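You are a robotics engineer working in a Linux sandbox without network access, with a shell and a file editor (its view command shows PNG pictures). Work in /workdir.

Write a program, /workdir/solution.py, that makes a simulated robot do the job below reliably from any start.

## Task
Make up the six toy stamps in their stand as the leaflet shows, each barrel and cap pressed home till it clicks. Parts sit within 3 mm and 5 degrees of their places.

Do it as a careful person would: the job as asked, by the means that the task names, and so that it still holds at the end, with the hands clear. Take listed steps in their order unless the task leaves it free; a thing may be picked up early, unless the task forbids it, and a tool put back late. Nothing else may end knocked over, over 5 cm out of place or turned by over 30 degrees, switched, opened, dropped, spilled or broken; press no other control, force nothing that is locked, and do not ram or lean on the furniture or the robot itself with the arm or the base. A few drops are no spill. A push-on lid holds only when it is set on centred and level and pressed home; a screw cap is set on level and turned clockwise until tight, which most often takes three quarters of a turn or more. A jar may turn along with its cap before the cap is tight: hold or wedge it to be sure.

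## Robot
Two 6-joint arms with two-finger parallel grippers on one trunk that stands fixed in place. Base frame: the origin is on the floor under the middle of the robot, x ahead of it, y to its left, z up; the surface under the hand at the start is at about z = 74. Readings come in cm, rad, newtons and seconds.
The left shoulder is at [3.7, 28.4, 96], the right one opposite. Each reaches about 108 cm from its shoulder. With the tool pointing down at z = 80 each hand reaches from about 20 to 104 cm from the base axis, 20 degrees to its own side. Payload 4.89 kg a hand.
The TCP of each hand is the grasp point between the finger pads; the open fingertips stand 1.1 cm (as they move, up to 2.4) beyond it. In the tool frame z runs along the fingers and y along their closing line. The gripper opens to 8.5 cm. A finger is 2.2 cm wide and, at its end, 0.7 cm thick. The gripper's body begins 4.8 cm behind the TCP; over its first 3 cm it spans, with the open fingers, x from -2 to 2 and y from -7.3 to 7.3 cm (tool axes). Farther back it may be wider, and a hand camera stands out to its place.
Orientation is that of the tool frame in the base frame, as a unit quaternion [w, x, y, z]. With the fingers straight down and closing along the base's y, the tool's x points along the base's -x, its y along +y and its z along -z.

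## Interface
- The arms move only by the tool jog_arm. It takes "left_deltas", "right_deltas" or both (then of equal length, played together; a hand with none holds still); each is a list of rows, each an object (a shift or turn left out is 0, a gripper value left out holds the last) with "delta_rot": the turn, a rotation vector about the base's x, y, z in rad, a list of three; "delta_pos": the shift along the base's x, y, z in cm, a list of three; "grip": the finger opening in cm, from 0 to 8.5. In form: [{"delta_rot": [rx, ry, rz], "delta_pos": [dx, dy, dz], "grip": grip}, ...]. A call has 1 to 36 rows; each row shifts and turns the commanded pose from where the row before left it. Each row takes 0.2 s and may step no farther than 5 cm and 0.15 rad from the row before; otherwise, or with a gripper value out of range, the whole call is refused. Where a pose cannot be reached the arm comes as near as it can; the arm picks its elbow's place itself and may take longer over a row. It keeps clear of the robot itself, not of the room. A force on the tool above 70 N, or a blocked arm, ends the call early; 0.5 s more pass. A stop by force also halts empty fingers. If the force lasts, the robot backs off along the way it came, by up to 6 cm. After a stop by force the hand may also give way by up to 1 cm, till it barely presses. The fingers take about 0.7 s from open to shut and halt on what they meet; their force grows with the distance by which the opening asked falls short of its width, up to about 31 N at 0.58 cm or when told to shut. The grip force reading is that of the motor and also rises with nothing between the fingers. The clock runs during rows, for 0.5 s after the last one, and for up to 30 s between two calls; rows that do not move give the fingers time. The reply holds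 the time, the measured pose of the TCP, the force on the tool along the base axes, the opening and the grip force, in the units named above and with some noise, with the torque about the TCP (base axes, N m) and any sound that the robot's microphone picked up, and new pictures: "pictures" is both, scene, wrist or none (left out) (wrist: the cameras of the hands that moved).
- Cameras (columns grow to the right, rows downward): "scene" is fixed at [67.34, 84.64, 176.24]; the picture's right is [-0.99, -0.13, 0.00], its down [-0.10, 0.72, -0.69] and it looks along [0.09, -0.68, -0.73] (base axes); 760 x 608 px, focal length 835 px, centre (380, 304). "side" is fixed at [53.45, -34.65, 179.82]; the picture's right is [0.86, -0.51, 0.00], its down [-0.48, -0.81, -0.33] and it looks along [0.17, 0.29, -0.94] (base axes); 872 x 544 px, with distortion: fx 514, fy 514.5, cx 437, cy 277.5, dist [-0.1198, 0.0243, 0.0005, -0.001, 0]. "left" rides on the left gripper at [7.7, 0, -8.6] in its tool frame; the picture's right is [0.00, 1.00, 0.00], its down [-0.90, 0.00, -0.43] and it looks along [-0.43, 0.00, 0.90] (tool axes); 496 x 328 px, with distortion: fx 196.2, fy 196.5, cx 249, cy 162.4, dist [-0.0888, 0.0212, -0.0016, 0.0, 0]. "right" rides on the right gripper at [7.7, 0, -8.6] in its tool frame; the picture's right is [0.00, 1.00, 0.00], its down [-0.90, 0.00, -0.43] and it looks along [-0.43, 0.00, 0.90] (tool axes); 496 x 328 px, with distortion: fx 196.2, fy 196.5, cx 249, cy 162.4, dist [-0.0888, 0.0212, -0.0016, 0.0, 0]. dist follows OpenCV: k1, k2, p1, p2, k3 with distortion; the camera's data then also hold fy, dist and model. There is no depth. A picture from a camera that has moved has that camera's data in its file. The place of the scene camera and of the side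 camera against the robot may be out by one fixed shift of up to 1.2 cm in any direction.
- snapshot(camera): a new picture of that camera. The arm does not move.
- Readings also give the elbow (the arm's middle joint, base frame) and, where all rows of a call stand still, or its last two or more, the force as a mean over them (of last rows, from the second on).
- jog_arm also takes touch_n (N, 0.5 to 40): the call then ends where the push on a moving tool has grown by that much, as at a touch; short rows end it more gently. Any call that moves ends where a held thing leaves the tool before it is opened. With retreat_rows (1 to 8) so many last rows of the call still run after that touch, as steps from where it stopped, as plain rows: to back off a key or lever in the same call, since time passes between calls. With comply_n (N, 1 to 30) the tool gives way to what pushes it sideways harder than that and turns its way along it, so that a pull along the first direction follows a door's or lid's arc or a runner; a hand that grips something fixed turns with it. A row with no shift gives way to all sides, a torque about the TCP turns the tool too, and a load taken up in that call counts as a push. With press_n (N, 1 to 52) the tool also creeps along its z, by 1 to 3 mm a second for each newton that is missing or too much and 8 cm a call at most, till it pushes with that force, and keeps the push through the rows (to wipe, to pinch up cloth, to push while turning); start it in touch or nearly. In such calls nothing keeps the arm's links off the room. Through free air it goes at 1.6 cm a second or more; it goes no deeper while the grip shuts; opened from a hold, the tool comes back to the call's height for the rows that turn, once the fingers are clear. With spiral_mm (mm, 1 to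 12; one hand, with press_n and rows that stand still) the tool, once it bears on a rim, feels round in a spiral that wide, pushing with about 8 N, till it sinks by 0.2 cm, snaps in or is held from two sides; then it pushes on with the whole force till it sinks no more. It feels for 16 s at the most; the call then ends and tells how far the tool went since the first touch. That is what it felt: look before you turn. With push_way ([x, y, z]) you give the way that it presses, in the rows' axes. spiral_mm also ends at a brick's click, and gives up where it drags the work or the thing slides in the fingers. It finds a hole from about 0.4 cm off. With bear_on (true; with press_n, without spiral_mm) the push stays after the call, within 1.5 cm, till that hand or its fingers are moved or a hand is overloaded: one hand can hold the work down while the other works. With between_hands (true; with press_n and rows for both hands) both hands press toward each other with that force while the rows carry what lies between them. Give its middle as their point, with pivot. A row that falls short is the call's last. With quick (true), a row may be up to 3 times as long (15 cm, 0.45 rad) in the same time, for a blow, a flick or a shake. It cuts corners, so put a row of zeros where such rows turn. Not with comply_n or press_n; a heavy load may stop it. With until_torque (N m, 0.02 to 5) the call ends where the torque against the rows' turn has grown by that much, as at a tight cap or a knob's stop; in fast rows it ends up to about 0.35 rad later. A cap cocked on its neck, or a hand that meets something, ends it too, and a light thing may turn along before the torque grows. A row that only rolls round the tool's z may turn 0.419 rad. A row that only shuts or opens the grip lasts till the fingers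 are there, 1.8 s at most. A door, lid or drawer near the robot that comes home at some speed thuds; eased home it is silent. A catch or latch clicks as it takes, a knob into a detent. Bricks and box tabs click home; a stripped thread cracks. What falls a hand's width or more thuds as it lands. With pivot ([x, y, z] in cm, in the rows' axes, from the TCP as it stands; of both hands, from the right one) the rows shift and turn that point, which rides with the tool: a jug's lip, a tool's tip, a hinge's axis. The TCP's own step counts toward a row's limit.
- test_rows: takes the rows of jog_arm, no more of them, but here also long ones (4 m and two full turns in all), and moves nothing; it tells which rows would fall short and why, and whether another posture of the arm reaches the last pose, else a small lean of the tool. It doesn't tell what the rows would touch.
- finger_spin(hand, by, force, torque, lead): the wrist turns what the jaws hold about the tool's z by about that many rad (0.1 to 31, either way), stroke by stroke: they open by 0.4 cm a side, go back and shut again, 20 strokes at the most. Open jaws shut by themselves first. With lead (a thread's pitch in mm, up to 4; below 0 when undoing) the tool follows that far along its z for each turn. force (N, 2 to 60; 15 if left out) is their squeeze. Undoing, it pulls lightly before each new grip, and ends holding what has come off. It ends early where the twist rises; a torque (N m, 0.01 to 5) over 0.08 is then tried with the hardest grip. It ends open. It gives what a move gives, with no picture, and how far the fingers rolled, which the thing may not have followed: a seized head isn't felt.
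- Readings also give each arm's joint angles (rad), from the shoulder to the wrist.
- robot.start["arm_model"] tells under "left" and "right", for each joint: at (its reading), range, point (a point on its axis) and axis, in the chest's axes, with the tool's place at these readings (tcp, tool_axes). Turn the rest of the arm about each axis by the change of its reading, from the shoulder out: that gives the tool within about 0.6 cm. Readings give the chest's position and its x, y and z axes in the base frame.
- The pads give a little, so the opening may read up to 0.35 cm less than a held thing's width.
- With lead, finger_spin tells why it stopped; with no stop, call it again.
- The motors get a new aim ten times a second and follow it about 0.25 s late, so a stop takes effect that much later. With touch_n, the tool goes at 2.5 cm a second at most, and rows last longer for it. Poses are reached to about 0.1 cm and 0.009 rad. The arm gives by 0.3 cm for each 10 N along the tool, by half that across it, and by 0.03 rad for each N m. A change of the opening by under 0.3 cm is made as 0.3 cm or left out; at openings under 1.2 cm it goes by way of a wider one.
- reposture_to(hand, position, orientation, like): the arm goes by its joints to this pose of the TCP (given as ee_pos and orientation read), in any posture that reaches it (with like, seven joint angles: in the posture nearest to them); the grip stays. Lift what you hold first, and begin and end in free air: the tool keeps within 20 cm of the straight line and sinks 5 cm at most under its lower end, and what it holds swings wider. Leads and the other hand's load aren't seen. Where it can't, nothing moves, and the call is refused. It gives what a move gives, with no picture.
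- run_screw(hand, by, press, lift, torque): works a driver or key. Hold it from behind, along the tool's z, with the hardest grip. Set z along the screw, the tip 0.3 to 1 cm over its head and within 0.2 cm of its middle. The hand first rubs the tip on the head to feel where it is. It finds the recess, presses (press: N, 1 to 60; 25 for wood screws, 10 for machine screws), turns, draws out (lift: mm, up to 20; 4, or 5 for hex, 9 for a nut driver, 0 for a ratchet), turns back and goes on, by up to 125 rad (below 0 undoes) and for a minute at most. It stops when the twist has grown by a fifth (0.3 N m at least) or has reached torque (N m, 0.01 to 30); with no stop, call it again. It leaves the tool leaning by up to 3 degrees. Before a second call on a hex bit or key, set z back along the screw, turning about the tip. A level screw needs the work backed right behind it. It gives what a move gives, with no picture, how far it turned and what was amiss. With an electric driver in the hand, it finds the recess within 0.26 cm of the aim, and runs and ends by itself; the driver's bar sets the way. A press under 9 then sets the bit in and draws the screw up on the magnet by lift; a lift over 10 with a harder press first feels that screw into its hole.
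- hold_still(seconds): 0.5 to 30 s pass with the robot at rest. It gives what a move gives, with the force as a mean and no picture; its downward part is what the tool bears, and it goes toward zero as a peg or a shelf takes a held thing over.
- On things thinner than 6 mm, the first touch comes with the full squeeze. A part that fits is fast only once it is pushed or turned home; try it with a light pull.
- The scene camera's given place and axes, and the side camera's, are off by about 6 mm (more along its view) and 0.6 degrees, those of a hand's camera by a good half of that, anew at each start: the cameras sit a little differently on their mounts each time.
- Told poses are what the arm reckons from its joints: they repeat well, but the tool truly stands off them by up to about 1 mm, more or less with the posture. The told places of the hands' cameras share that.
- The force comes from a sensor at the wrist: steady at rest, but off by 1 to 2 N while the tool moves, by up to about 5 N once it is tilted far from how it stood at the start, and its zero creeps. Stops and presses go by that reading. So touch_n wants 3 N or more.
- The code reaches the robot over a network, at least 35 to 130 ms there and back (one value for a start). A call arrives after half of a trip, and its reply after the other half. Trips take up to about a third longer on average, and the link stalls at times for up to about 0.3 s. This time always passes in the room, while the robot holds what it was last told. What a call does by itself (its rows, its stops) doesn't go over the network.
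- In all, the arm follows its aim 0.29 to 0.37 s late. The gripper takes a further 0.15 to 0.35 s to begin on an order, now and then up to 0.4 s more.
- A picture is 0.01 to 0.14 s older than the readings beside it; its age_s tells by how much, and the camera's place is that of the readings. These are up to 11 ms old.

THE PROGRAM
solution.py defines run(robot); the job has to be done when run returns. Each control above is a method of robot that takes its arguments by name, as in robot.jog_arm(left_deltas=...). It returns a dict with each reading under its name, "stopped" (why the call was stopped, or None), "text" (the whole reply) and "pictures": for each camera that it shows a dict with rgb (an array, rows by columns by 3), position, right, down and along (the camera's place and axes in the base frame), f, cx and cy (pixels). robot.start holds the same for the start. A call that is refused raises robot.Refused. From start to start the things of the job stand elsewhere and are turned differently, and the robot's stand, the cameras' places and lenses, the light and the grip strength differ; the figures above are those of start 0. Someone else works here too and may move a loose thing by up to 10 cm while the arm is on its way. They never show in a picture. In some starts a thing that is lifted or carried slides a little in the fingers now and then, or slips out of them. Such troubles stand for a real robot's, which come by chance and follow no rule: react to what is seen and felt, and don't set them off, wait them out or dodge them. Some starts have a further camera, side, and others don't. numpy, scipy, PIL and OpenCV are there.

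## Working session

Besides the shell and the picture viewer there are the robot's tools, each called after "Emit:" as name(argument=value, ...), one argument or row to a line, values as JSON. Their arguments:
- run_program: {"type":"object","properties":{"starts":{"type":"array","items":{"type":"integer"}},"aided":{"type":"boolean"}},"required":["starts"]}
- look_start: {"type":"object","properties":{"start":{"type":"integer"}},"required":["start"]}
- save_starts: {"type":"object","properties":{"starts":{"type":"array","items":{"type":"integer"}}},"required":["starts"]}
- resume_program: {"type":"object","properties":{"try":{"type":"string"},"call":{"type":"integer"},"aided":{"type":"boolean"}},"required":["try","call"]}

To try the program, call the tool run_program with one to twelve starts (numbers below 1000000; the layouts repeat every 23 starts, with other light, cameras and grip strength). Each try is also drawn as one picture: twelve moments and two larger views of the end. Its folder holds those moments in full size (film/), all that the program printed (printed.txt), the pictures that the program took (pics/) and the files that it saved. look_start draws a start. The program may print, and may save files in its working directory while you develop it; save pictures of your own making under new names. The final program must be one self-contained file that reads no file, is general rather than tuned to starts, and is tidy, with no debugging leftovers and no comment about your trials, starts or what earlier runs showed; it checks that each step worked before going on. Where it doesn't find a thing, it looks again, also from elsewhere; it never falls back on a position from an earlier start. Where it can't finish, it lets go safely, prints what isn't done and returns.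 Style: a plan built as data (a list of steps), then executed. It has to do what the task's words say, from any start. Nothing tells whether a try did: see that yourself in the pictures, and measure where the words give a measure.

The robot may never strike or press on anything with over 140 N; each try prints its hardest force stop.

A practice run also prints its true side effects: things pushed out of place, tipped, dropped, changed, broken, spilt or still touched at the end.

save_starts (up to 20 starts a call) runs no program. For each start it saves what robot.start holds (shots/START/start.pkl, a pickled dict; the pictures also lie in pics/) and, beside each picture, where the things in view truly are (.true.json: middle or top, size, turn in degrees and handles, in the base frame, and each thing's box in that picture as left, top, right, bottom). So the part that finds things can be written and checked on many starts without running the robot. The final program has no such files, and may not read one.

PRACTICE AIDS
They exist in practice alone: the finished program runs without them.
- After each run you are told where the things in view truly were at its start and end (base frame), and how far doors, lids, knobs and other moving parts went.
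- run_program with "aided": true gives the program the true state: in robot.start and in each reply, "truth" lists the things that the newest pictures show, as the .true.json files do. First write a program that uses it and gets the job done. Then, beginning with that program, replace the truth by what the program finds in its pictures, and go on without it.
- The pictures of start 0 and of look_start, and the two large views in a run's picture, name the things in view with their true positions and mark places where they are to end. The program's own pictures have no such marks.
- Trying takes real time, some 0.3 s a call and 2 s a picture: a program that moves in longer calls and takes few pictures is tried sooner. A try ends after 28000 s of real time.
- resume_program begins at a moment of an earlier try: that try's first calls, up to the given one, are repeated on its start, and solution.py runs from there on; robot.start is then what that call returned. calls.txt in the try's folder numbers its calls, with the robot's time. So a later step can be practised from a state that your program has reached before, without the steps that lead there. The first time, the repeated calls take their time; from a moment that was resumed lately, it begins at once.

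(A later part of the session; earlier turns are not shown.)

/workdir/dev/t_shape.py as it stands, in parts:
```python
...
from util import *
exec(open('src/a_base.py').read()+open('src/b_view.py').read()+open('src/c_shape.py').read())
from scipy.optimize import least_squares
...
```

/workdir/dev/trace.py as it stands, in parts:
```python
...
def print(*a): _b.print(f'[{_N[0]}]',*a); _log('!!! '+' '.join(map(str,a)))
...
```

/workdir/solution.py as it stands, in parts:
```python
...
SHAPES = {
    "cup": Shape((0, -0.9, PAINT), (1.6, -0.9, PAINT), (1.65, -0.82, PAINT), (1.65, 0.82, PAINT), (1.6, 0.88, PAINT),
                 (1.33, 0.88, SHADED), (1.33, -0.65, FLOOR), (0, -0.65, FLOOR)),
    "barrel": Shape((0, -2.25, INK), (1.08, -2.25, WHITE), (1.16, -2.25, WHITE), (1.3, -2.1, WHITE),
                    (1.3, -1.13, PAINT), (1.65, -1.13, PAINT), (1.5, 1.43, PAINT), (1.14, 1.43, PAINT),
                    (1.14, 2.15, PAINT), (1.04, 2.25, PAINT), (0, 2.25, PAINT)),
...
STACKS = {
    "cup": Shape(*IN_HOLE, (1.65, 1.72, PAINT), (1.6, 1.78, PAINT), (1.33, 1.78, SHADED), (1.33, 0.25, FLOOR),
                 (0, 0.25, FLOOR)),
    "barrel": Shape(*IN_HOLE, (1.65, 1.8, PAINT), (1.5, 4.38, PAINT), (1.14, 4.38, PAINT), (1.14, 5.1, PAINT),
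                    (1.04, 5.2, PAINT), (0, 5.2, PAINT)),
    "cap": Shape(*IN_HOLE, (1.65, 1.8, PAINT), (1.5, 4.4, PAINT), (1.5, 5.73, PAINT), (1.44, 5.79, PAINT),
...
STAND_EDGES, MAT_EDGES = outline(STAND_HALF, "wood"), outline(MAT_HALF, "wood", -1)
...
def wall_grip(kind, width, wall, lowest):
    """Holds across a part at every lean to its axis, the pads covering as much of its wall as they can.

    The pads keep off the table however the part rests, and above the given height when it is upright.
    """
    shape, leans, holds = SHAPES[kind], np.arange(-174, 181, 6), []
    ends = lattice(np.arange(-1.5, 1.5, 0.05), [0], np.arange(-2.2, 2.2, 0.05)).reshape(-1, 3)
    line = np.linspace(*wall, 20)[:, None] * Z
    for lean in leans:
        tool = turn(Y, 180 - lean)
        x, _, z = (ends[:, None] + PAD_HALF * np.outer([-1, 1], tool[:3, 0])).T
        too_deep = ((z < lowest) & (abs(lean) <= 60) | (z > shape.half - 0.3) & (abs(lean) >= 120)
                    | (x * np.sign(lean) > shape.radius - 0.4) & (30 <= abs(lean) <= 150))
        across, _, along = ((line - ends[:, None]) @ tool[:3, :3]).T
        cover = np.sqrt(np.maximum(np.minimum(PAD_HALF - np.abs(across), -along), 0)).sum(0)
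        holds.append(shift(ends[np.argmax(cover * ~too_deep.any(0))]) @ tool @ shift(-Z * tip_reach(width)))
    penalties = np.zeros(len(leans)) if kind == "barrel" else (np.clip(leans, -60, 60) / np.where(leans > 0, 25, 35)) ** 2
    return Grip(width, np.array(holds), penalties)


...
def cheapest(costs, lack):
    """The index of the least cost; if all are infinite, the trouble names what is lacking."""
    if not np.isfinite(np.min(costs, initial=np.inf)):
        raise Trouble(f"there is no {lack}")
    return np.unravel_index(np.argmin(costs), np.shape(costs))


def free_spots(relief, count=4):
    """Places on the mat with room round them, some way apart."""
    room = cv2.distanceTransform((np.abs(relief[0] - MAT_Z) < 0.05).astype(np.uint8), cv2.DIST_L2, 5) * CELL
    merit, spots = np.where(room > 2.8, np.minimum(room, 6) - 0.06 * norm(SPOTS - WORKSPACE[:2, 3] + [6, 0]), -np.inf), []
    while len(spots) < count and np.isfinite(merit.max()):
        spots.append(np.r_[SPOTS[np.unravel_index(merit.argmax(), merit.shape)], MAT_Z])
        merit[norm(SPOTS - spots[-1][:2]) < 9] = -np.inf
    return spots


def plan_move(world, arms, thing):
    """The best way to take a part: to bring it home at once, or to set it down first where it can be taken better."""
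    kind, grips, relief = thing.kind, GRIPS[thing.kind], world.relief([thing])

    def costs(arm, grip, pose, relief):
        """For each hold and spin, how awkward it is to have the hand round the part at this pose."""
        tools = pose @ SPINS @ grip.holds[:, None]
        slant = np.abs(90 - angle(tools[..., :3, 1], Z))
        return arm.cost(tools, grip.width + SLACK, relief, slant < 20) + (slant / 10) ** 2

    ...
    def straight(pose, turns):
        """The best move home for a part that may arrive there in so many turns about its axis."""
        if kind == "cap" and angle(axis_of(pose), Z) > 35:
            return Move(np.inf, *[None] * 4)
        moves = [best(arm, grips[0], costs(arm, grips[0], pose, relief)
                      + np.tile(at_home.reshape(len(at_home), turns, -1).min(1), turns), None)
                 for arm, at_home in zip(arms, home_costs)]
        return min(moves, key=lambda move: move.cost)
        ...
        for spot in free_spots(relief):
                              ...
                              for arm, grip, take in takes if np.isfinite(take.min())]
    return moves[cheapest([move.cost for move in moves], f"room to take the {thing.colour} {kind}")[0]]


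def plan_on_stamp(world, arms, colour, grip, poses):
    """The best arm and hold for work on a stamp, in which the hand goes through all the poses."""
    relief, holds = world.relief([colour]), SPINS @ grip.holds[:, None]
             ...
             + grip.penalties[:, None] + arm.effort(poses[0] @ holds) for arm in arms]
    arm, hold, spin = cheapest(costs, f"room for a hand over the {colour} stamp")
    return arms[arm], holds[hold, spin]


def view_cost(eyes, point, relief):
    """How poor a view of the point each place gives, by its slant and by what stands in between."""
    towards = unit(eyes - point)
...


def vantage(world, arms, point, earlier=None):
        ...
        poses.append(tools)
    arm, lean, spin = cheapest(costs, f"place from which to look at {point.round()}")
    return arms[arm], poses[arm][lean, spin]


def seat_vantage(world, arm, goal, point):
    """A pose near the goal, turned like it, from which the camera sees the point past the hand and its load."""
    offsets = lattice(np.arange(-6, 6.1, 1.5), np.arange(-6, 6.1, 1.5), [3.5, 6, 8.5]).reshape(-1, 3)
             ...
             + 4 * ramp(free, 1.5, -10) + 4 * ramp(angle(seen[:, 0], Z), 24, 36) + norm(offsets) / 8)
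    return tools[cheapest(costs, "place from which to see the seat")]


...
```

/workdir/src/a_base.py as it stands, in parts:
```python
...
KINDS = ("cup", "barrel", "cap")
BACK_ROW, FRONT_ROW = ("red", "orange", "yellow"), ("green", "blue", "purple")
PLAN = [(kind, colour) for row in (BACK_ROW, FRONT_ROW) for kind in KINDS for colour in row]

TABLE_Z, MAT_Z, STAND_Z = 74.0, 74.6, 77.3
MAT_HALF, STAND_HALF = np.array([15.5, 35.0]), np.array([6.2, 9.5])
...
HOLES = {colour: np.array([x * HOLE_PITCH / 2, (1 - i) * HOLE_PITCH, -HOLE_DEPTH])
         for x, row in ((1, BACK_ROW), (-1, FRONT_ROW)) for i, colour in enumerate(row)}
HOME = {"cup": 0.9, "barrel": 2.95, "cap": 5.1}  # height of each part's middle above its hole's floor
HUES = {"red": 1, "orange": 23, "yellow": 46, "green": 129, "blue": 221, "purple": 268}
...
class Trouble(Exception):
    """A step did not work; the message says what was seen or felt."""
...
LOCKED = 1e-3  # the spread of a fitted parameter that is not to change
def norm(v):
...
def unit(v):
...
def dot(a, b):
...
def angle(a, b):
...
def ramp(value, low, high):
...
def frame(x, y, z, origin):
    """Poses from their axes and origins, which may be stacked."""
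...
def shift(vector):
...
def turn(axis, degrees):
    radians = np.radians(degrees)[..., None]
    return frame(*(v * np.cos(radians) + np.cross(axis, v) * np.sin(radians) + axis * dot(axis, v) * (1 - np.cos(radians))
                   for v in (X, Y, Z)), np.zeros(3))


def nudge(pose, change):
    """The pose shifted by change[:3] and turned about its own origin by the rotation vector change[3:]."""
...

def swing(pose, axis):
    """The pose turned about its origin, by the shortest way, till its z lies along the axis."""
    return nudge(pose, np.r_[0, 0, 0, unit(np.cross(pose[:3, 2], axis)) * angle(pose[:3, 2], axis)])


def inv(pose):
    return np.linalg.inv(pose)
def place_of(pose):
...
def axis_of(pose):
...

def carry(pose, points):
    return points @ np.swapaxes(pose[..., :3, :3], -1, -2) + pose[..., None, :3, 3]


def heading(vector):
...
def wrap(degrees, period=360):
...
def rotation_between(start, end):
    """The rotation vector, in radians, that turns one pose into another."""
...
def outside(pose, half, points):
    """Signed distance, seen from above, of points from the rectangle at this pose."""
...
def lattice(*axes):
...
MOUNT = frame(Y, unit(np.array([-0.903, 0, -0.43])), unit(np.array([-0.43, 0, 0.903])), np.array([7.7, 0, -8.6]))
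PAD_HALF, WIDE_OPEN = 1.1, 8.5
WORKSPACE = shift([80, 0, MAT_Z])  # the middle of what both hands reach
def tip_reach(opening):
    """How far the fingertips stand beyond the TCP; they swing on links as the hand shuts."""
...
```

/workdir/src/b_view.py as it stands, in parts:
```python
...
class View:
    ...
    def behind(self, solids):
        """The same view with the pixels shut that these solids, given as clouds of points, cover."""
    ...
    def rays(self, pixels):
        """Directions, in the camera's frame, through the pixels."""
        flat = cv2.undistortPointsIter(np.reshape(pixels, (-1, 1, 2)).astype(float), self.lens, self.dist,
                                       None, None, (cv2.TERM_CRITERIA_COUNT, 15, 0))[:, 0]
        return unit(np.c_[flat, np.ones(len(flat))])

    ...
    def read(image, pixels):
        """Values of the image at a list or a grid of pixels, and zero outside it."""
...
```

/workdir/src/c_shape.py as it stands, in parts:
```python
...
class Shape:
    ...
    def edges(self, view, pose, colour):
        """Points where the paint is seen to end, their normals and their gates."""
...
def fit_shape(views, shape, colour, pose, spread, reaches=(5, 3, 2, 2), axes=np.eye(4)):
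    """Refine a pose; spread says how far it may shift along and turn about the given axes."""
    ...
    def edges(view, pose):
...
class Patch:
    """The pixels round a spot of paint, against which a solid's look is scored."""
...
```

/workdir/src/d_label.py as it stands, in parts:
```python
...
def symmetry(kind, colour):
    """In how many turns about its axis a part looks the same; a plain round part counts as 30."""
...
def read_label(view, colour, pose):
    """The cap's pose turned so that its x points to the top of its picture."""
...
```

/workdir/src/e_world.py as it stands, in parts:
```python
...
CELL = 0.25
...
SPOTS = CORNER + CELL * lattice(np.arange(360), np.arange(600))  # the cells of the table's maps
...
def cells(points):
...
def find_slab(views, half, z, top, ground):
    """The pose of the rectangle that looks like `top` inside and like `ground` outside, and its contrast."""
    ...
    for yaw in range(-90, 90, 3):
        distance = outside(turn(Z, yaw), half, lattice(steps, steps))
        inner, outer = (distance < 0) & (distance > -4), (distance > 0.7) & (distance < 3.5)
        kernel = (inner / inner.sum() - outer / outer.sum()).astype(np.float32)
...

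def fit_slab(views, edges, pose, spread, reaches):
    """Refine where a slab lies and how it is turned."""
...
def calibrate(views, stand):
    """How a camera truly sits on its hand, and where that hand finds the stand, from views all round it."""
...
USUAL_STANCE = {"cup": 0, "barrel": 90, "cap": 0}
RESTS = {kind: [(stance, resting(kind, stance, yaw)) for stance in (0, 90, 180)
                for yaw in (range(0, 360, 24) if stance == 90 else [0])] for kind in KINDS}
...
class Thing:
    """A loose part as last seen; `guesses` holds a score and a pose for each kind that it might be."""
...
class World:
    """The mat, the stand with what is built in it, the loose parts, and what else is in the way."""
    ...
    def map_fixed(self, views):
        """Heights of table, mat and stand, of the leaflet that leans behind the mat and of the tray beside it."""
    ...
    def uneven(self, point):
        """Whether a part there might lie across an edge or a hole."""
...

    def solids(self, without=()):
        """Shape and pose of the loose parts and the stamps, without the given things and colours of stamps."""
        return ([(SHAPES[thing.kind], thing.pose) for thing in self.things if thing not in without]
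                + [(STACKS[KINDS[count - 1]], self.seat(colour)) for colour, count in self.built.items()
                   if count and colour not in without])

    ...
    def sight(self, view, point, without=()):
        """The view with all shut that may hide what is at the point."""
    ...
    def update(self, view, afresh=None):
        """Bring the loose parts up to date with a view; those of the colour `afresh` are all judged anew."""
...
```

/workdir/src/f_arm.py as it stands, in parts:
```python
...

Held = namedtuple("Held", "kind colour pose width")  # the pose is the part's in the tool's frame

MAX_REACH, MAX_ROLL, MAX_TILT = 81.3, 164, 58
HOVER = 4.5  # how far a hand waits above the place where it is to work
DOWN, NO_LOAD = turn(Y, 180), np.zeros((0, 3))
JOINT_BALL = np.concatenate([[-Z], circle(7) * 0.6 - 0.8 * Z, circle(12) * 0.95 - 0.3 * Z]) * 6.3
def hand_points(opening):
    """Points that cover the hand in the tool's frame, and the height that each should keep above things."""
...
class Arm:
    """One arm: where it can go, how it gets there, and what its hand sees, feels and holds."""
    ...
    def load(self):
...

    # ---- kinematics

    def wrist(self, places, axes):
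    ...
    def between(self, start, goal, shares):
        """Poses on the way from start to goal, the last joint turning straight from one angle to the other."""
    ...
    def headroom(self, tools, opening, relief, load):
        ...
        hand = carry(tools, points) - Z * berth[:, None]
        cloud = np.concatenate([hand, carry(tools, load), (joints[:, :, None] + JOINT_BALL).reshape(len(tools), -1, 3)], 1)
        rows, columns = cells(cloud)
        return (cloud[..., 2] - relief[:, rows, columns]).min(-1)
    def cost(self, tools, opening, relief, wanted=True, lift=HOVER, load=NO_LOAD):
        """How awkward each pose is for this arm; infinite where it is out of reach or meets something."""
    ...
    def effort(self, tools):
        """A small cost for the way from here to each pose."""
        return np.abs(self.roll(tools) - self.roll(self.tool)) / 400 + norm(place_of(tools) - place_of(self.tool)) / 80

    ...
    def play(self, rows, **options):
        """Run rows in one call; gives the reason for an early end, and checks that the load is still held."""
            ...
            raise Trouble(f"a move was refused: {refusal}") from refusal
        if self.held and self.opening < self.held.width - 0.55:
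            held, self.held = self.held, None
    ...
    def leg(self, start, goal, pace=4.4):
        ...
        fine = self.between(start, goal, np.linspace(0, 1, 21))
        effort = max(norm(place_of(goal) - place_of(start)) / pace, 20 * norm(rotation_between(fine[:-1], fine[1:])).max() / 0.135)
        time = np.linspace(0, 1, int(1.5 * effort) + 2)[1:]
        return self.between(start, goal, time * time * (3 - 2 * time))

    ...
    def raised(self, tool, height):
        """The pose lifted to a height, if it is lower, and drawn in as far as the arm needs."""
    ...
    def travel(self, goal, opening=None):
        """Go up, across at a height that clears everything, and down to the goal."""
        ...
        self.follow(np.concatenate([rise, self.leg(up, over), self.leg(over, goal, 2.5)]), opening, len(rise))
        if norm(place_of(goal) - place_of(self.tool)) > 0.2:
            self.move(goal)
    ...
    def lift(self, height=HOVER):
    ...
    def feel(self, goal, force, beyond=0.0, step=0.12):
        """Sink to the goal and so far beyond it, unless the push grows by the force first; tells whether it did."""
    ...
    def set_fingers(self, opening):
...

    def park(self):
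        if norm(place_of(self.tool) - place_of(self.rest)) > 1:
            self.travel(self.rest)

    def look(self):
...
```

View /workdir/v/a.png

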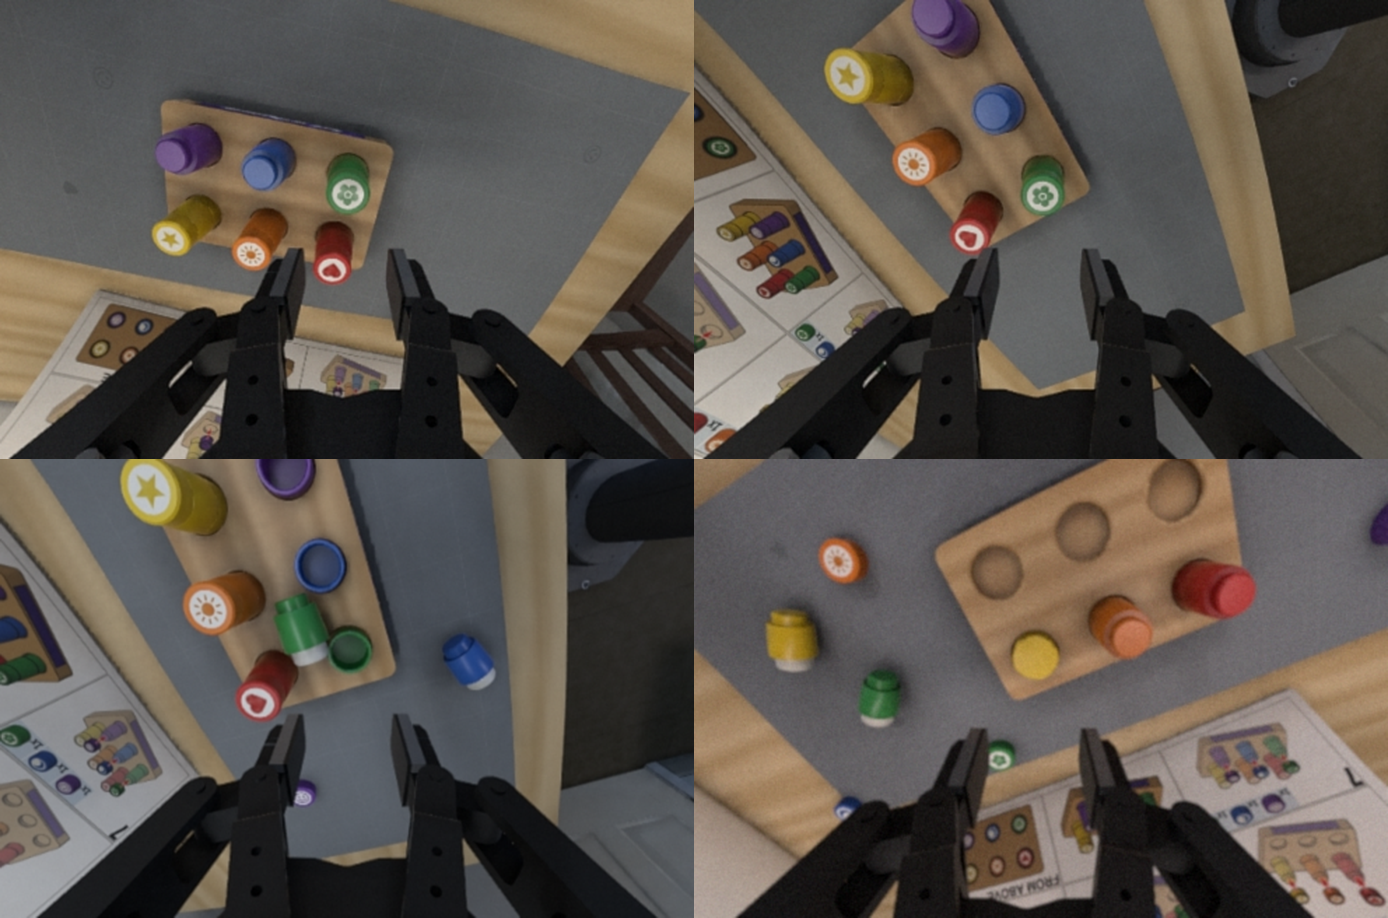

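```bash
cd /workdir; python - <<'E'
p='src/a_base.py'; s=open(p).read()
s=s.replace("PLAN = [(kind, colour) for row","PARTS = [(kind, colour) for row")
s=s.replace('''    radians = np.radians(degrees)[..., None]
    return frame(*(v * np.cos(radians) + np.cross(axis, v) * np.sin(radians) + axis * dot(axis, v) * (1 - np.cos(radians))
                   for v in (X, Y, Z)), np.zeros(3))
''','''    cos, sin = (f(np.radians(degrees))[..., None] for f in (np.cos, np.sin))
    return frame(*(v * cos + np.cross(axis, v) * sin + axis * dot(axis, v) * (1 - cos) for v in (X, Y, Z)), np.zeros(3))
''')
s=s.replace('''def swing(pose, axis):
    """The pose turned about its origin, by the shortest way, till its z lies along the axis."""
    return nudge(pose, np.r_[0, 0, 0, unit(np.cross(pose[:3, 2], axis)) * angle(pose[:3, 2], axis)])


''','')
s=s.replace('''def carry(pose, points):''','''def distance(pose, other):
    return norm(place_of(pose) - place_of(other))


def carry(pose, points):''')
open(p,'w').write(s)

p='src/b_view.py'; s=open(p).read()
s=s.replace('''        flat = cv2.undistortPointsIter(np.reshape(pixels, (-1, 1, 2)).astype(float), self.lens, self.dist,
                                       None, None, (cv2.TERM_CRITERIA_COUNT, 15, 0))[:, 0]
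''','''        if not len(pixels):
            return np.zeros((0, 3))
        flat = cv2.undistortPointsIter(np.reshape(pixels, (-1, 1, 2)).astype(float), self.lens, self.dist,
                                       None, None, (cv2.TERM_CRITERIA_COUNT, 15, 0))[:, 0]
''')
open(p,'w').write(s)

p='src/e_world.py'; s=open(p).read()
s=s.replace("distance = outside(turn(Z, yaw), half, lattice(steps, steps))\n        inner, outer = (distance < 0) & (distance > -4), (distance > 0.7) & (distance < 3.5)",
            "beyond = outside(turn(Z, yaw), half, lattice(steps, steps))\n        inner, outer = (beyond < 0) & (beyond > -4), (beyond > 0.7) & (beyond < 3.5)")
s=s.replace('''    def solids(self, without=()):''','''    def stack(self, colour):
        """The shape of what stands in a stamp's hole, if anything does."""
        return STACKS[KINDS[self.built[colour] - 1]] if self.built[colour] else None

    def solids(self, without=()):''')
s=s.replace('''                + [(STACKS[KINDS[count - 1]], self.seat(colour)) for colour, count in self.built.items()
                   if count and colour not in without])''','''                + [(self.stack(colour), self.seat(colour)) for colour in HUES
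                   if self.built[colour] and colour not in without])''')
open(p,'w').write(s)

p='src/f_arm.py'; s=open(p).read()
s=s.replace('''Held = namedtuple("Held", "kind colour pose width")''','''Held = namedtuple("Held", "kind colour pose grip")''')
s=s.replace("MAX_ROLL, MAX_TILT = 81.3, 164, 58","MAX_ROLL, MAX_TILT = 81.3, 166, 58")
s=s.replace("self.held.width - 0.55","self.held.grip.width - 0.55")
s=s.replace('''        cloud = np.concatenate([hand, carry(tools, load), (joints[:, :, None] + JOINT_BALL).reshape(len(tools), -1, 3)], 1)
''','''        wrist = (joints[:, :, None] + JOINT_BALL).reshape(len(tools), -1, 3)
        cloud = np.concatenate([hand, wrist, carry(tools, load)], axis=1)
''')
s=s.replace("norm(place_of(tools) - place_of(self.tool)) / 80","distance(tools, self.tool) / 80")
s=s.replace('''        effort = max(norm(place_of(goal) - place_of(start)) / pace, 20 * norm(rotation_between(fine[:-1], fine[1:])).max() / 0.135)
        time = np.linspace(0, 1, int(1.5 * effort) + 2)[1:]
''','''        steps = max(distance(goal, start) / pace, 20 * norm(rotation_between(fine[:-1], fine[1:])).max() / 0.135)
        time = np.linspace(0, 1, int(1.5 * steps) + 2)[1:]
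''')
s=s.replace("if norm(place_of(goal) - place_of(self.tool)) > 0.2:","if distance(goal, self.tool) > 0.2:")
s=s.replace('''    def park(self):
        if norm(place_of(self.tool) - place_of(self.rest)) > 1:
''','''    def park(self):
        if distance(self.tool, self.rest) > 1:
''')
open(p,'w').write(s)
E
cat > src/g_plan.py <<'E'
# ----------------------------------------------------------------------------- choosing holds and viewpoints

Grip = namedtuple("Grip", "width opening holds penalties")  # holds are poses of the tool in the part's frame
Move = namedtuple("Move", "cost arm grip hold stop")  # stop is a pose on the mat, or None to go straight home

SPINS = turn(Z, np.arange(0, 360, 12))
SLACK, SQUEEZE = 1.0, 0.8  # how far the fingers open beyond a part's width, and are asked to shut within it
DETOUR = 3.5  # the cost of setting a part down on the way to take it anew


def wall_grip(kind, width, wall, lowest):
    """Holds across a part at every lean to its axis, the pads covering as much of its wall as they can.

    The pads keep off the table however the part rests, and above the given height when it is upright.
    """
    shape, leans, holds = SHAPES[kind], np.arange(-174, 181, 6), []
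    ends = lattice(np.arange(-1.5, 1.5, 0.05), [0], np.arange(-2.2, 2.2, 0.05)).reshape(-1, 3)
    line = np.linspace(*wall, 20)[:, None] * Z
    for lean in leans:
        tool = turn(Y, 180 - lean)
        x, _, z = (ends[:, None] + PAD_HALF * np.outer([-1, 1], tool[:3, 0])).T
        too_deep = ((z < lowest) & (abs(lean) <= 60) | (z > shape.half - 0.3) & (abs(lean) >= 120)
                    | (x * np.sign(lean) > shape.radius - 0.4) & (30 <= abs(lean) <= 150))
        across, _, along = ((line - ends[:, None]) @ tool[:3, :3]).T
        cover = np.sqrt(np.maximum(np.minimum(PAD_HALF - np.abs(across), -along), 0)).sum(0)
        holds.append(shift(ends[np.argmax(cover * ~too_deep.any(0))]) @ tool @ shift(-Z * tip_reach(width)))
    aslant = (np.clip(leans, -60, 60) / np.where(leans > 0, 25, 35)) ** 2
    return Grip(width, width + SLACK, np.array(holds), aslant * (kind != "barrel"))


def shallow(grip, depth):
    """The same holds with the fingers less deep, for a tight corner."""
    return grip._replace(holds=grip.holds @ shift(-Z * depth), penalties=grip.penalties + 4)


def askew(grip, degrees):
    """Holds at an angle to a lying part, which the shutting fingers turn into line."""
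    return shallow(grip._replace(opening=5.9, holds=turn(X, degrees) @ grip.holds, penalties=grip.penalties + 3), 0.3)


WALLS = {"cup": wall_grip("cup", 3.3, (-0.82, 0.82), -0.05),
         "barrel": wall_grip("barrel", 3.25, (-1.1, 1.43), -0.95),
         "cap": wall_grip("cap", 3.0, (-0.69, 0.63), -0.42)}
ENDS = Grip(4.5, 4.5 + SLACK, np.array([frame(-side * Y, -side * Z, X, X * (1 - tip_reach(4.5))) for side in (-1, 1)]),
            np.full(2, 3.0))
GRIPS = {kind: [grip, shallow(grip, 0.4)] for kind, grip in WALLS.items()}
GRIPS["barrel"] += [ENDS, shallow(ENDS, 0.5), askew(WALLS["barrel"], -30), askew(WALLS["barrel"], 30)]
FINGERTIPS = Grip(0, 0, np.array([turn(Y, 180 - lean) @ shift([-PAD_HALF * np.sign(lean), 0, -tip_reach(0)])
                                  for lean in range(-24, 25, 6)]), np.abs(np.arange(-24, 25, 6)) / 12)


def cheapest(costs, lack):
    """The index of the least cost; if all are infinite, the trouble names what is lacking."""
    if not np.isfinite(np.min(costs, initial=np.inf)):
        raise Trouble(f"there is no {lack}")
    return np.unravel_index(np.argmin(costs), np.shape(costs))


def free_spots(relief, count=4):
    """Places on the mat with room round them, some way apart."""
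    room = cv2.distanceTransform((np.abs(relief[0] - MAT_Z) < 0.05).astype(np.uint8), cv2.DIST_L2, 5) * CELL
    merit = np.where(room > 2.8, np.minimum(room, 6) - 0.06 * norm(SPOTS - WORKSPACE[:2, 3] + [6, 0]), -np.inf)
    spots = []
    while len(spots) < count and np.isfinite(merit.max()):
        spots.append(np.r_[SPOTS[np.unravel_index(merit.argmax(), merit.shape)], MAT_Z])
        merit[norm(SPOTS - spots[-1][:2]) < 9] = -np.inf
    return spots


def grip_costs(arm, grip, pose, relief, wanted=True):
    """For each hold and spin, how awkward it is to have the hand round a part at this pose."""
    tools = pose @ SPINS @ grip.holds[:, None]
    slant = np.abs(90 - angle(tools[..., :3, 1], Z))
    return arm.cost(tools, grip.opening, relief, wanted & (slant < 20)) + (slant / 10) ** 2


def best_move(arm, grip, costs, stop=None):
    costs = costs + grip.penalties[:, None]
    hold, spin = np.unravel_index(costs.argmin(), costs.shape)
    return Move(costs.min(), arm, grip, SPINS[spin] @ grip.holds[hold], stop)


def plan_move(world, arms, thing, aside=False):
    """The best way to take a part: to bring it home at once, or to set it down first where it can be taken better."""
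    kind, walls, relief = thing.kind, WALLS[thing.kind], world.relief([thing])
    home, home_relief = world.seat(thing.colour) @ shift(Z * HOME[kind]), world.relief([thing, thing.colour])
    home_costs = [grip_costs(arm, walls, home, home_relief) for arm in arms]

    def straight(pose, turns):
        """The best move home for a part that may arrive there in so many turns about its axis."""
        legible = kind != "cap" or angle(axis_of(pose), Z) < 35
        arrivals = [np.tile(costs.reshape(len(costs), turns, -1).min(1), turns) for costs in home_costs]
        return min((best_move(arm, walls, arrival + grip_costs(arm, walls, pose, relief, legible & (arrival < np.inf)))
                    for arm, arrival in zip(arms, arrivals)), key=lambda move: move.cost)
    moves = [] if aside else [straight(thing.pose, symmetry(kind, thing.colour))]
    if aside or moves[0].cost > DETOUR + 1:
        takes = [(arm, grip, grip_costs(arm, grip, thing.pose, relief)) for arm in arms for grip in GRIPS[kind]]
        takes = sorted(takes, key=lambda take: best_move(*take).cost)[:4]
        stances = (USUAL_STANCE[kind], 90) if angle(axis_of(thing.pose), Z) > 135 else (USUAL_STANCE[kind],)
        rests = [rest for stance, rest in RESTS[kind] if stance in stances]
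        for stop in (shift(spot) @ rest for spot in free_spots(world.relief()) for rest in rests):
            onward = DETOUR + min(straight(stop, len(SPINS)).cost, 20)
            for arm, grip, take in takes:
                put = grip_costs(arm, grip, stop, relief, np.isfinite(take).any(1)[:, None]).min(1)[:, None]
                moves.append(best_move(arm, grip, take + put + onward, stop))
    return moves[cheapest([move.cost for move in moves], f"room to take the {thing.colour} {kind}")[0]]


def will_be_walled_in(world, arms, thing):
    """Whether a part gets much harder to take once the parts that come before it stand in the stand."""
    def awkwardness(earlier):
        bare = copy(world)
        bare.things, bare.built = [], {colour: sum(part[1] == colour for part in earlier) for colour in HUES}
        relief = bare.relief()
        return min(best_move(arm, grip, grip_costs(arm, grip, thing.pose, relief)).cost
                   for arm in arms for grip in GRIPS[thing.kind])
    return awkwardness(PARTS[:PARTS.index((thing.kind, thing.colour))]) > awkwardness([]) + 2


def plan_on_stamp(world, arms, colour, grip, poses):
    """The best arm and hold for work on a stamp, in which the hand goes through all the poses."""
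    relief, holds = world.relief([colour]), SPINS @ grip.holds[:, None]
    costs = [np.max([arm.cost(pose @ holds, grip.opening, relief) for pose in poses], axis=0)
             + grip.penalties[:, None] + arm.effort(poses[0] @ holds) for arm in arms]
    arm, hold, spin = cheapest(costs, f"room for a hand over the {colour} stamp")
    return arms[arm], holds[hold, spin]


def view_cost(eyes, point, relief):
    """How poor a view of the point each place gives, by its slant and by what stands in between."""
    towards = unit(eyes - point)
    line = point + towards[..., None, :] * np.arange(3.5, 10)[:, None]
    hidden = (line[..., 2] < relief[-1][cells(line)]).any(-1)
    return ((angle(towards, Z) - 22) / 18) ** 2 + 2 * hidden


def vantage(world, arms, point, earlier):
    """An arm and a pose from which its camera has a close look at the point, other than the earlier views'."""
    relief, costs, poses = world.relief(), [], []
    for arm in arms:
        leans = turn(unit(np.cross(point - arm.shoulder, Z)), np.arange(0, 37, 12))
        tools = shift(point) @ leans[:, None] @ SPINS @ DOWN @ shift([-1.24, 0, -9.3])
        eyes = place_of(tools @ arm.mount)
        repeat = sum(2 * ramp(angle(eyes - point, place_of(view.pose) - point), 35, 15) for view in earlier)
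        costs.append(arm.cost(tools, WIDE_OPEN, relief, lift=0) + arm.effort(tools)
                     + view_cost(eyes, point, relief) + repeat)
        poses.append(tools)
    arm, lean, spin = cheapest(costs, f"place from which to look at {point.round()}")
    return arms[arm], poses[arm][lean, spin]


def seat_vantage(world, arm, goal, point):
    """A pose near the goal, turned like it, from which the camera sees the point past the hand and its load."""
    offsets = lattice(np.arange(-6, 6.1, 1.5), np.arange(-6, 6.1, 1.5), [3.5, 6, 8.5]).reshape(-1, 3)
    tools, relief = shift(offsets) @ goal, world.relief()
    cameras = tools @ arm.mount
    seen = carry(inv(cameras), point[None])
    own = carry(inv(arm.mount), np.concatenate([arm.load, hand_points(arm.opening)[0]]))
    free = angle(seen, own[own[:, 2] > 3]).min(1) - np.degrees(1.8 / norm(seen[:, 0]))
    costs = (arm.cost(tools, arm.opening, relief, lift=0, load=arm.load) + norm(offsets) / 8
             + 0.5 * view_cost(place_of(cameras), point, relief)
             + 4 * ramp(free, 1.5, -10) + 4 * ramp(angle(seen[:, 0], Z), 24, 36))
    return tools[cheapest(costs, "place from which to see the seat")]
E
cat > src/h_job.py <<'E'
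# ----------------------------------------------------------------------------- the work

ENTRY = {"cup": 0.7, "barrel": 1.12, "cap": 0.82}  # how far above home each part meets the rim of its seat
SEATED = {"cup": 0.3, "barrel": 0.45, "cap": 0.42}  # within this of home it is inside that rim
TOUCH, CAP_PUSH, PRESSES = 4, 11, (24, 36)  # newtons
UPRIGHT = 2  # how far a picture may be turned
TRIES = 7


class Job:
    """The steps of the plan, each of which checks its own outcome."""

    def __init__(self, robot):
        self.world = World()
        self.arms = [Arm(robot, name, self.world) for name in ("left", "right")]
        self.pressed = set()  # the parts that are known to be pressed home
        self.surveys = 0
        self.troubled = False  # whether the present step has gone wrong before
        self.stamp_views = []  # the present step's looks at its stamp

    def use(self, arm):
        """Clear the table for one arm."""
        for other in self.arms:
            if other is not arm:
                other.park()

    # ---- looking

    def survey(self):
        """For each arm, views of its half of the table, from other places each time."""
        x, y, yaw = ((0, 0, 0), (4, -5, -60), (-3, -2, 45))[self.surveys % 3]
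        self.surveys += 1
        views = {}
        for arm in self.arms:
            self.use(arm)
            views[arm] = []
            for ahead, aside in ((66, 40), (66, 21), (66, 2), (83, 2), (83, 21), (83, 40)):
                tool = shift([ahead + x, arm.side * (aside + y), 95]) @ turn(Z, arm.side * yaw) @ DOWN
                arm.travel(arm.raised(tool, 0))
                views[arm].append(arm.look())
        return views

    def get_bearings(self):
        """Find mat and stand, calibrate both hand cameras on the stand, and map the table."""
        world, surveys = self.world, self.survey()
        views = sum(surveys.values(), [])
        mat, mat_contrast = find_slab(views, MAT_HALF, MAT_Z, "mat", "wood")
        stand, stand_contrast = find_slab(views, STAND_HALF, STAND_Z, "wood", "mat")
        if min(mat_contrast, stand_contrast) < 0.8:
            raise Trouble("the mat and the stand were not both seen")
        world.mat, found = mat, []
        for arm in reversed(self.arms):
            self.use(arm)
            round_stand = [surveys[arm][2]]
            for yaw, pitch, away in ((-75, 0, 21), (0, 0, 21), (75, 0, 21), (0, 25, 24)):
                camera = shift(place_of(stand)) @ turn(Z, yaw) @ turn(Y, -pitch) @ DOWN
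                arm.travel(arm.raised(camera @ shift(-place_of(MOUNT) - away * axis_of(MOUNT)), 0))
                round_stand.append(arm.look())
            arm.mount, stand, share = calibrate(round_stand, stand)
            if share < 0.5:
                raise Trouble(f"the {arm.name} camera saw too little of the stand's edges")
            found.append(place_of(stand))
            views += round_stand[1:]
            for view in surveys[arm] + round_stand:
                view.pose = view.tool @ arm.mount
        world.stand = shift(np.mean(found, 0) - place_of(stand)) @ stand
        world.mat = fit_slab(views, MAT_EDGES, mat, [1, 1, 2], (8, 4, 2))[0]
        world.map_fixed(views)
        for view in views:
            world.update(view)

    def look_at(self, point, earlier):
        arm, tool = vantage(self.world, self.arms, point, [view for view in earlier if view])
        self.use(arm)
        arm.travel(tool)
        return arm.look()

    def find(self, kind, colour):
        """The part as a close look shows it now; the likeliest things of its colour are looked at first."""
        world, tried = self.world, []

        def untried():
            return [thing for thing in world.things if thing.colour == colour
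                    and all(norm(place_of(thing.pose) - point) > 2.5 for point in tried)]
        while untried():
            likeliest = max(untried(), key=lambda thing: 2 * thing.guesses.get(kind, [0])[0] - thing.score)
            tried.append(place_of(likeliest.pose))
            view = self.look_at(tried[-1], [likeliest.view])
            world.update(view, colour)
            for thing in world.things:
                if (thing.view is view and (thing.kind, thing.colour) == (kind, colour) and thing.score > 0.42
                        and norm(place_of(thing.pose) - tried[-1]) < 2.5):
                    return self.measure(thing)
        for view in sum(self.survey().values(), []):
            world.update(view, colour)
        raise Trouble(f"the {colour} {kind} was not found")

    def measure(self, thing):
        """Settle the tilt of a part that may lie across an edge with a second look, and read a cap's picture."""
        kind, colour, pose, views = thing.kind, thing.colour, thing.pose, [thing.view]
        if self.world.uneven(place_of(pose)):
            views.append(self.look_at(place_of(pose), views))
            clear = [self.world.sight(view, place_of(pose), [thing]) for view in views]
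            pose, share = fit_shape(clear, SHAPES[kind], colour, pose, [0.5, 0.5, 0.4, 8, 8, 8], (7, 4, 2, 2))
            if share < 0.4:
                raise Trouble(f"two looks at the {colour} {kind} did not agree")
        if kind == "cap" and angle(axis_of(pose), Z) < 35:
            pose = read_label(views[-1], colour, pose)
        thing.guesses = {kind: (thing.score, pose)}
        return thing

    def examine_load(self, arm, view):
        """Measure how the part lies between the fingers."""
        kind, colour, expected, _ = arm.held
        if below := self.world.stack(colour):
            view = view.behind([carry(self.world.seat(colour), below.hull * [1.1, 1.1, 1.03])])
        spread = [0.15, 0.05, 0.15, LOCKED, 0.3, LOCKED]
        pose, share = fit_shape([view], SHAPES[kind], colour, view.tool @ expected, spread, axes=view.tool)
        if share < 0.3:
            raise Trouble(f"the {colour} {kind} does not lie between the fingers as it was taken")
        arm.held = arm.held._replace(pose=inv(view.tool) @ pose)

    def find_seat(self, arm, view):
        """The load's seat as this view shows it: by what stands in the hole, or else by the stand's edges."""
        world, (kind, colour, _, _) = self.world, arm.held
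        view, seat = view.behind([carry(view.tool, arm.load)]), world.seat(colour)
        if below := world.stack(colour):
            view = world.sight(view, place_of(seat) + Z * HOME[kind], [colour])
            seat, share = fit_shape([view], below, colour, seat, [0.2, 0.2, 0.02, LOCKED, LOCKED, LOCKED])
        else:
            view = view.behind([carry(pose, shape.hull * 1.1) for shape, pose in world.solids(world.things)])
            stand, share = fit_slab([view], STAND_EDGES, world.stand, [0.2, 0.2, 0.2], (5, 3, 2))
            seat = stand @ shift(HOLES[colour])
        if share < 0.3:
            raise Trouble(f"the seat of the {colour} {kind} was not seen where it should be")
        return seat

    def inspect(self, kind, colour):
        """Look how far a stamp is built, twice if it falls short; gives this part's pose on it, or None."""
        world, seat, kinds = self.world, self.world.seat(colour), KINDS[:KINDS.index(kind) + 1]
        point, counts = place_of(seat) + Z * (1 + HOME[kind] / 2), []
        while not counts or max(counts) < max(world.built[colour], len(counts) == 1) and len(counts) < 2:
            self.stamp_views.append(self.look_at(point, self.stamp_views[-2:]))
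            view = world.sight(self.stamp_views[-1], point, [colour])
            patch = Patch(view, colour, point)
            fits = [patch.fit(STACKS[top], seat, [0.2, 0.2, 0.05, LOCKED, LOCKED, LOCKED], (5, 3, 2, 2)) for top in kinds]
            scores = [score * (distance(pose, seat) < 0.45) for score, pose in fits]
            counts.append(int(np.argmax([0.6 if kind == "cup" else 0.4] + scores)))
        world.built[colour] = max(counts)
        self.pressed -= {(missing, colour) for missing in KINDS[max(counts):]}
        if max(counts) < len(kinds):
            world.update(self.stamp_views[-1], colour)
            return None
        pose = fits[-1][1] @ shift(Z * HOME[kind])
        return read_label(view, colour, pose) if kind == "cap" else pose

    # ---- handling

    def clasp(self, arm, held, tool):
        """Sink from above to the tool's pose, and shut the fingers on the part."""
        kind, colour, _, grip = held
        if arm.feel(tool, TOUCH + 1, step=0.4):
            raise Trouble(f"the fingers met something on the way down to the {colour} {kind}")
        arm.set_fingers(grip.width - SQUEEZE)
        reading = arm.opening
        if not grip.width - 0.35 < reading < grip.opening - 0.65:
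            arm.set_fingers(max(grip.opening, reading + 0.5))
            raise Trouble(f"the fingers shut to {reading:.1f} cm, which is not the width of the {colour} {kind}")
        arm.held = held

    def take(self, thing, move):
        """Pick a part up, after a last look has shown that it is still there and the way is still free."""
        world, arm, tool = self.world, move.arm, thing.pose @ move.hold
        self.use(arm)
        arm.travel(shift(Z * HOVER) @ tool, move.grip.opening)
        view = arm.look()
        clear = world.sight(view, place_of(thing.pose), [thing])
        pose, share = fit_shape([clear], SHAPES[thing.kind], thing.colour, thing.pose, [0.2, 0.2, 0.1, 1, 1, 4])
        moved = share < 0.25 or distance(pose, thing.pose) > 0.45
        world.update(view if moved else view.behind([carry(thing.pose, SHAPES[thing.kind].hull * 1.3)]))
        if moved or np.isinf(arm.cost(tool[None], move.grip.opening, world.relief([thing]))[0]):
            raise Trouble(f"the {thing.colour} {thing.kind}, or something beside it, has moved")
        self.clasp(arm, Held(thing.kind, thing.colour, inv(move.hold), move.grip), tool)
        world.things = [other for other in world.things if other is not thing]
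        arm.lift()

    def goal_for(self, arm, targets, without=(), penalties=0):
        """The best pose of the tool that brings its load to one of the targets."""
        kind, colour, pose, grip = arm.held
        tools = targets @ inv(pose)
        costs = arm.cost(tools, grip.opening, self.world.relief(without)) + arm.effort(tools) + penalties
        return tools[cheapest(costs, f"room to set the {colour} {kind} down as it is held")]

    def let_go(self, arm):
        opening, arm.held = arm.held.grip.opening, None
        arm.set_fingers(opening)
        arm.lift()

    def set_down(self, arm, stops, penalties=0):
        """Put the load down on the mat, in the best of the given poses."""
        kind, colour, pose, grip = arm.held
        slant = np.abs(90 - angle((stops[:, None] @ SPINS @ inv(pose))[..., :3, 1], Z))
        goal = self.goal_for(arm, stops[:, None] @ SPINS, penalties=penalties + (slant / 10) ** 2)
        arm.travel(shift(Z * HOVER) @ goal)
        if arm.feel(shift(Z * 1.5) @ goal, TOUCH + 1, step=0.4):
            self.world.fixed[norm(SPOTS - place_of(goal @ pose)[:2]) < 3] = arm.tool[2, 3]
            raise Trouble(f"something is in the way where the {colour} {kind} was to be set down")
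        arm.feel(goal, TOUCH, beyond=1.3)
        self.world.things.append(Thing(colour, {kind: (1.0, arm.tool @ pose)}))
        self.let_go(arm)

    def set_aside(self, kind, colour):
        """Move a part to a free place on the mat."""
        thing = self.find(kind, colour)
        move = plan_move(self.world, self.arms, thing, aside=True)
        self.take(thing, move)
        self.set_down(move.arm, move.stop[None])

    def insert(self, arm):
        """Line the load up with its seat by sight, and lower it till it is felt to be in."""
        kind, colour = arm.held[:2]
        ways = shift(Z * HOME[kind]) @ SPINS[::len(SPINS) // symmetry(kind, colour)]
        seat = self.world.seat(colour)
        for attempt in range(3):
            goal = self.goal_for(arm, seat @ ways, [colour])
            mouth = place_of(seat) + Z * (HOME[kind] + ENTRY[kind] - SHAPES[kind].half)
            arm.travel(seat_vantage(self.world, arm, goal, mouth))
            view = arm.look()
            self.examine_load(arm, view)
            seat = self.find_seat(arm, view)
            goal = self.goal_for(arm, seat @ ways, [colour])
            arm.travel(shift(Z * (ENTRY[kind] + 1.7)) @ goal)
            arm.move(shift(Z * (ENTRY[kind] + 0.5)) @ goal, pace=0.8)
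            arm.feel(goal, TOUCH, beyond=0.8)
            if arm.above(goal) > 0.25:
                arm.feel(shift(-Z * arm.above(goal)) @ arm.tool, TOUCH + 2, beyond=0.8)
            if attempt and arm.above(goal) > SEATED[kind]:
                arm.play([{}] * 3, press_n=8, spiral_mm=3, push_way=[0, 0, -1])
            if abs(arm.above(goal)) < SEATED[kind]:
                return
            arm.lift(2)
        raise Trouble(f"the {colour} {kind} did not go into its seat")

    def fetch(self, kind, colour):
        """Take a part in a hold in which it can go home, making room or regripping as needed; gives the arm."""
        for _ in range(5):
            thing = self.find(kind, colour)
            try:
                move = plan_move(self.world, self.arms, thing)
            except Trouble:
                near = [other for other in self.world.things if 0 < distance(other.pose, thing.pose) < 7]
                if not near:
                    raise
                neighbour = min(near, key=lambda other: distance(other.pose, thing.pose))
                self.set_aside(neighbour.kind, neighbour.colour)
                continue
            self.take(thing, move)
            if move.stop is None:
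                return move.arm
            self.set_down(move.arm, move.stop[None])
        raise Trouble(f"no hold was found in which the {colour} {kind} can go home")

    def bring(self, kind, colour):
        """Leave a part in its seat; a cap is pushed on before the fingers open, so that it stays upright."""
        arm = self.fetch(kind, colour)
        clicks = arm.clicks
        self.insert(arm)
        if kind == "cap" and arm.clicks == clicks:
            arm.feel(arm.tool, CAP_PUSH, beyond=1.6)
        if kind != "cup" and arm.clicks > clicks:
            self.pressed.add((kind, colour))
        self.world.built[colour] += 1
        self.let_go(arm)

    def press(self, kind, colour, pose):
        """Press a seated part home with the shut fingertips, till it clicks or is felt to be down."""
        top = shift([*pose[:2, 3], self.world.seat(colour)[2, 3] + STACKS[kind].half])
        arm, hold = plan_on_stamp(self.world, self.arms, colour, FINGERTIPS, [top])
        home, clicks = top @ hold, arm.clicks
        self.use(arm)
        arm.travel(shift(Z * 1.2) @ home, FINGERTIPS.opening)
        for force in PRESSES:
            felt = arm.feel(home, force, beyond=0.6 + 0.07 * force)
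            gap = arm.above(home)
            arm.lift(1.2 - gap)
            if arm.clicks > clicks:
                break
        else:
            if not felt or not -0.5 < gap < 0.05:
                raise Trouble(f"the {colour} {kind} did not click and stands {gap:.2f} cm off its height")
        self.pressed.add((kind, colour))

    def crookedness(self, colour, pose):
        return wrap(heading(pose[:3, 0]) - heading(self.world.stand[:3, 0]), 360 / symmetry("cap", colour))

    def true_up(self, colour, pose):
        """Turn a finished stamp in its hole so that its picture is upright."""
        grip, upright = WALLS["cap"], pose @ turn(Z, -self.crookedness(colour, pose))
        arm, hold = plan_on_stamp(self.world, self.arms, colour, grip, [pose, upright])
        self.use(arm)
        arm.travel(shift(Z * HOVER) @ pose @ hold, grip.opening)
        self.clasp(arm, Held("cap", colour, inv(hold), grip), pose @ hold)
        try:
            arm.move(upright @ hold)
        finally:
            arm.held = None
            arm.set_fingers(grip.opening)
        arm.lift()

    def recover(self):
        """After trouble, get the hands clear and lay down whatever they still hold."""
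        for arm in self.arms:
            if arm.tool[2, 3] < arm.rest[2, 3] - 10:
                arm.lift()
            if arm.held:
                rests = RESTS[arm.held.kind]
                spots = free_spots(self.world.relief())
                stops = np.reshape([shift(spot) @ rest for spot in spots for _, rest in rests], (-1, 4, 4))
                odd = np.tile([stance != USUAL_STANCE[arm.held.kind] for stance, _ in rests], len(spots))
                self.set_down(arm, stops, 5.0 * odd[:, None])

    # ---- the steps

    def keep_in_reach(self, kind, colour):
        """Move a part away from the stand if the stamps would wall it in before its turn comes."""
        if any(will_be_walled_in(self.world, self.arms, thing) for thing in self.world.things
               if (thing.kind, thing.colour) == (kind, colour)):
            self.set_aside(kind, colour)

    def fit(self, kind, colour):
        """Build a stamp up to this part: seated, pressed home and, if it is the cap, upright."""
        world, level = self.world, KINDS.index(kind)
        pose = self.inspect(kind, colour) if self.troubled or world.built[colour] > level else None
        if pose is None:
            if world.built[colour] < level:
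                self.fit(KINDS[level - 1], colour)
            self.bring(kind, colour)
            pose = self.inspect(kind, colour)
        if pose is not None and kind != "cup" and (kind, colour) not in self.pressed:
            self.press(kind, colour, pose)
            pose = self.inspect(kind, colour) if kind == "cap" else pose
        for turns in range(3):
            if pose is None:
                raise Trouble(f"the {colour} {kind} is not seen on its seat")
            if kind != "cap" or abs(self.crookedness(colour, pose)) < UPRIGHT + turns:
                return
            self.true_up(colour, pose)
            pose = self.inspect(kind, colour)
        raise Trouble(f"the picture on the {colour} cap stays crooked")

    def carry_out(self, step):
        """Try a step till it has worked, or too often; tells whether it did."""
        self.troubled, self.stamp_views = False, []
        for _ in range(TRIES if step.needed else 3):
            try:
                if self.troubled:
                    self.recover()
                step.action(self, *step.part)
                return True
            except Trouble as trouble:
                print(f"{step.name}: {trouble}")
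                self.troubled = True
        with suppress(Trouble):
            self.recover()
        return False

    def withdraw(self):
        """Leave both hands empty and clear of the table."""
        for arm in self.arms:
            with suppress(Trouble):
                if arm.held:
                    arm.feel(arm.tool, TOUCH, beyond=arm.tool[2, 3] - TABLE_Z, step=0.4)
                    self.let_go(arm)
            with suppress(Trouble):
                arm.park()


Step = namedtuple("Step", "name action part needed")

PLAN = [
    Step("find the stand and the parts", Job.get_bearings, (), True),
    *(Step(f"keep the {colour} {kind} in reach", Job.keep_in_reach, (kind, colour), False) for kind, colour in PARTS),
    *(Step(f"fit the {colour} {kind}", Job.fit, (kind, colour), True) for kind, colour in PARTS),
    *(Step(f"check the {colour} stamp", Job.fit, ("cap", colour), True) for colour in BACK_ROW + FRONT_ROW),
]


def run(robot):
    job = Job(robot)
    for done, step in enumerate(PLAN):
        if not job.carry_out(step) and step.needed:
            print("Not done:", "; ".join(left.name for left in PLAN[done:] if left.needed))
            break
    else:
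        print("All six stamps are made up.")
    job.withdraw()
E
python - <<'E'
p='/workdir/src/f_arm.py'; s=open(p).read()
s=s.replace('''    # ---- kinematics
''','''    def above(self, pose):
        return self.tool[2, 3] - pose[2, 3]

    # ---- kinematics
''')
open(p,'w').write(s)
E
grep -n "in_doubt\|swing" src/*.py; awk 'length>120{print FILENAME": "FNR}' src/*.py
```

```text
src/a_base.py:157:    """How far the fingertips stand beyond the TCP; they swing on links as the hand shuts."""
src/h_job.py: 146
```

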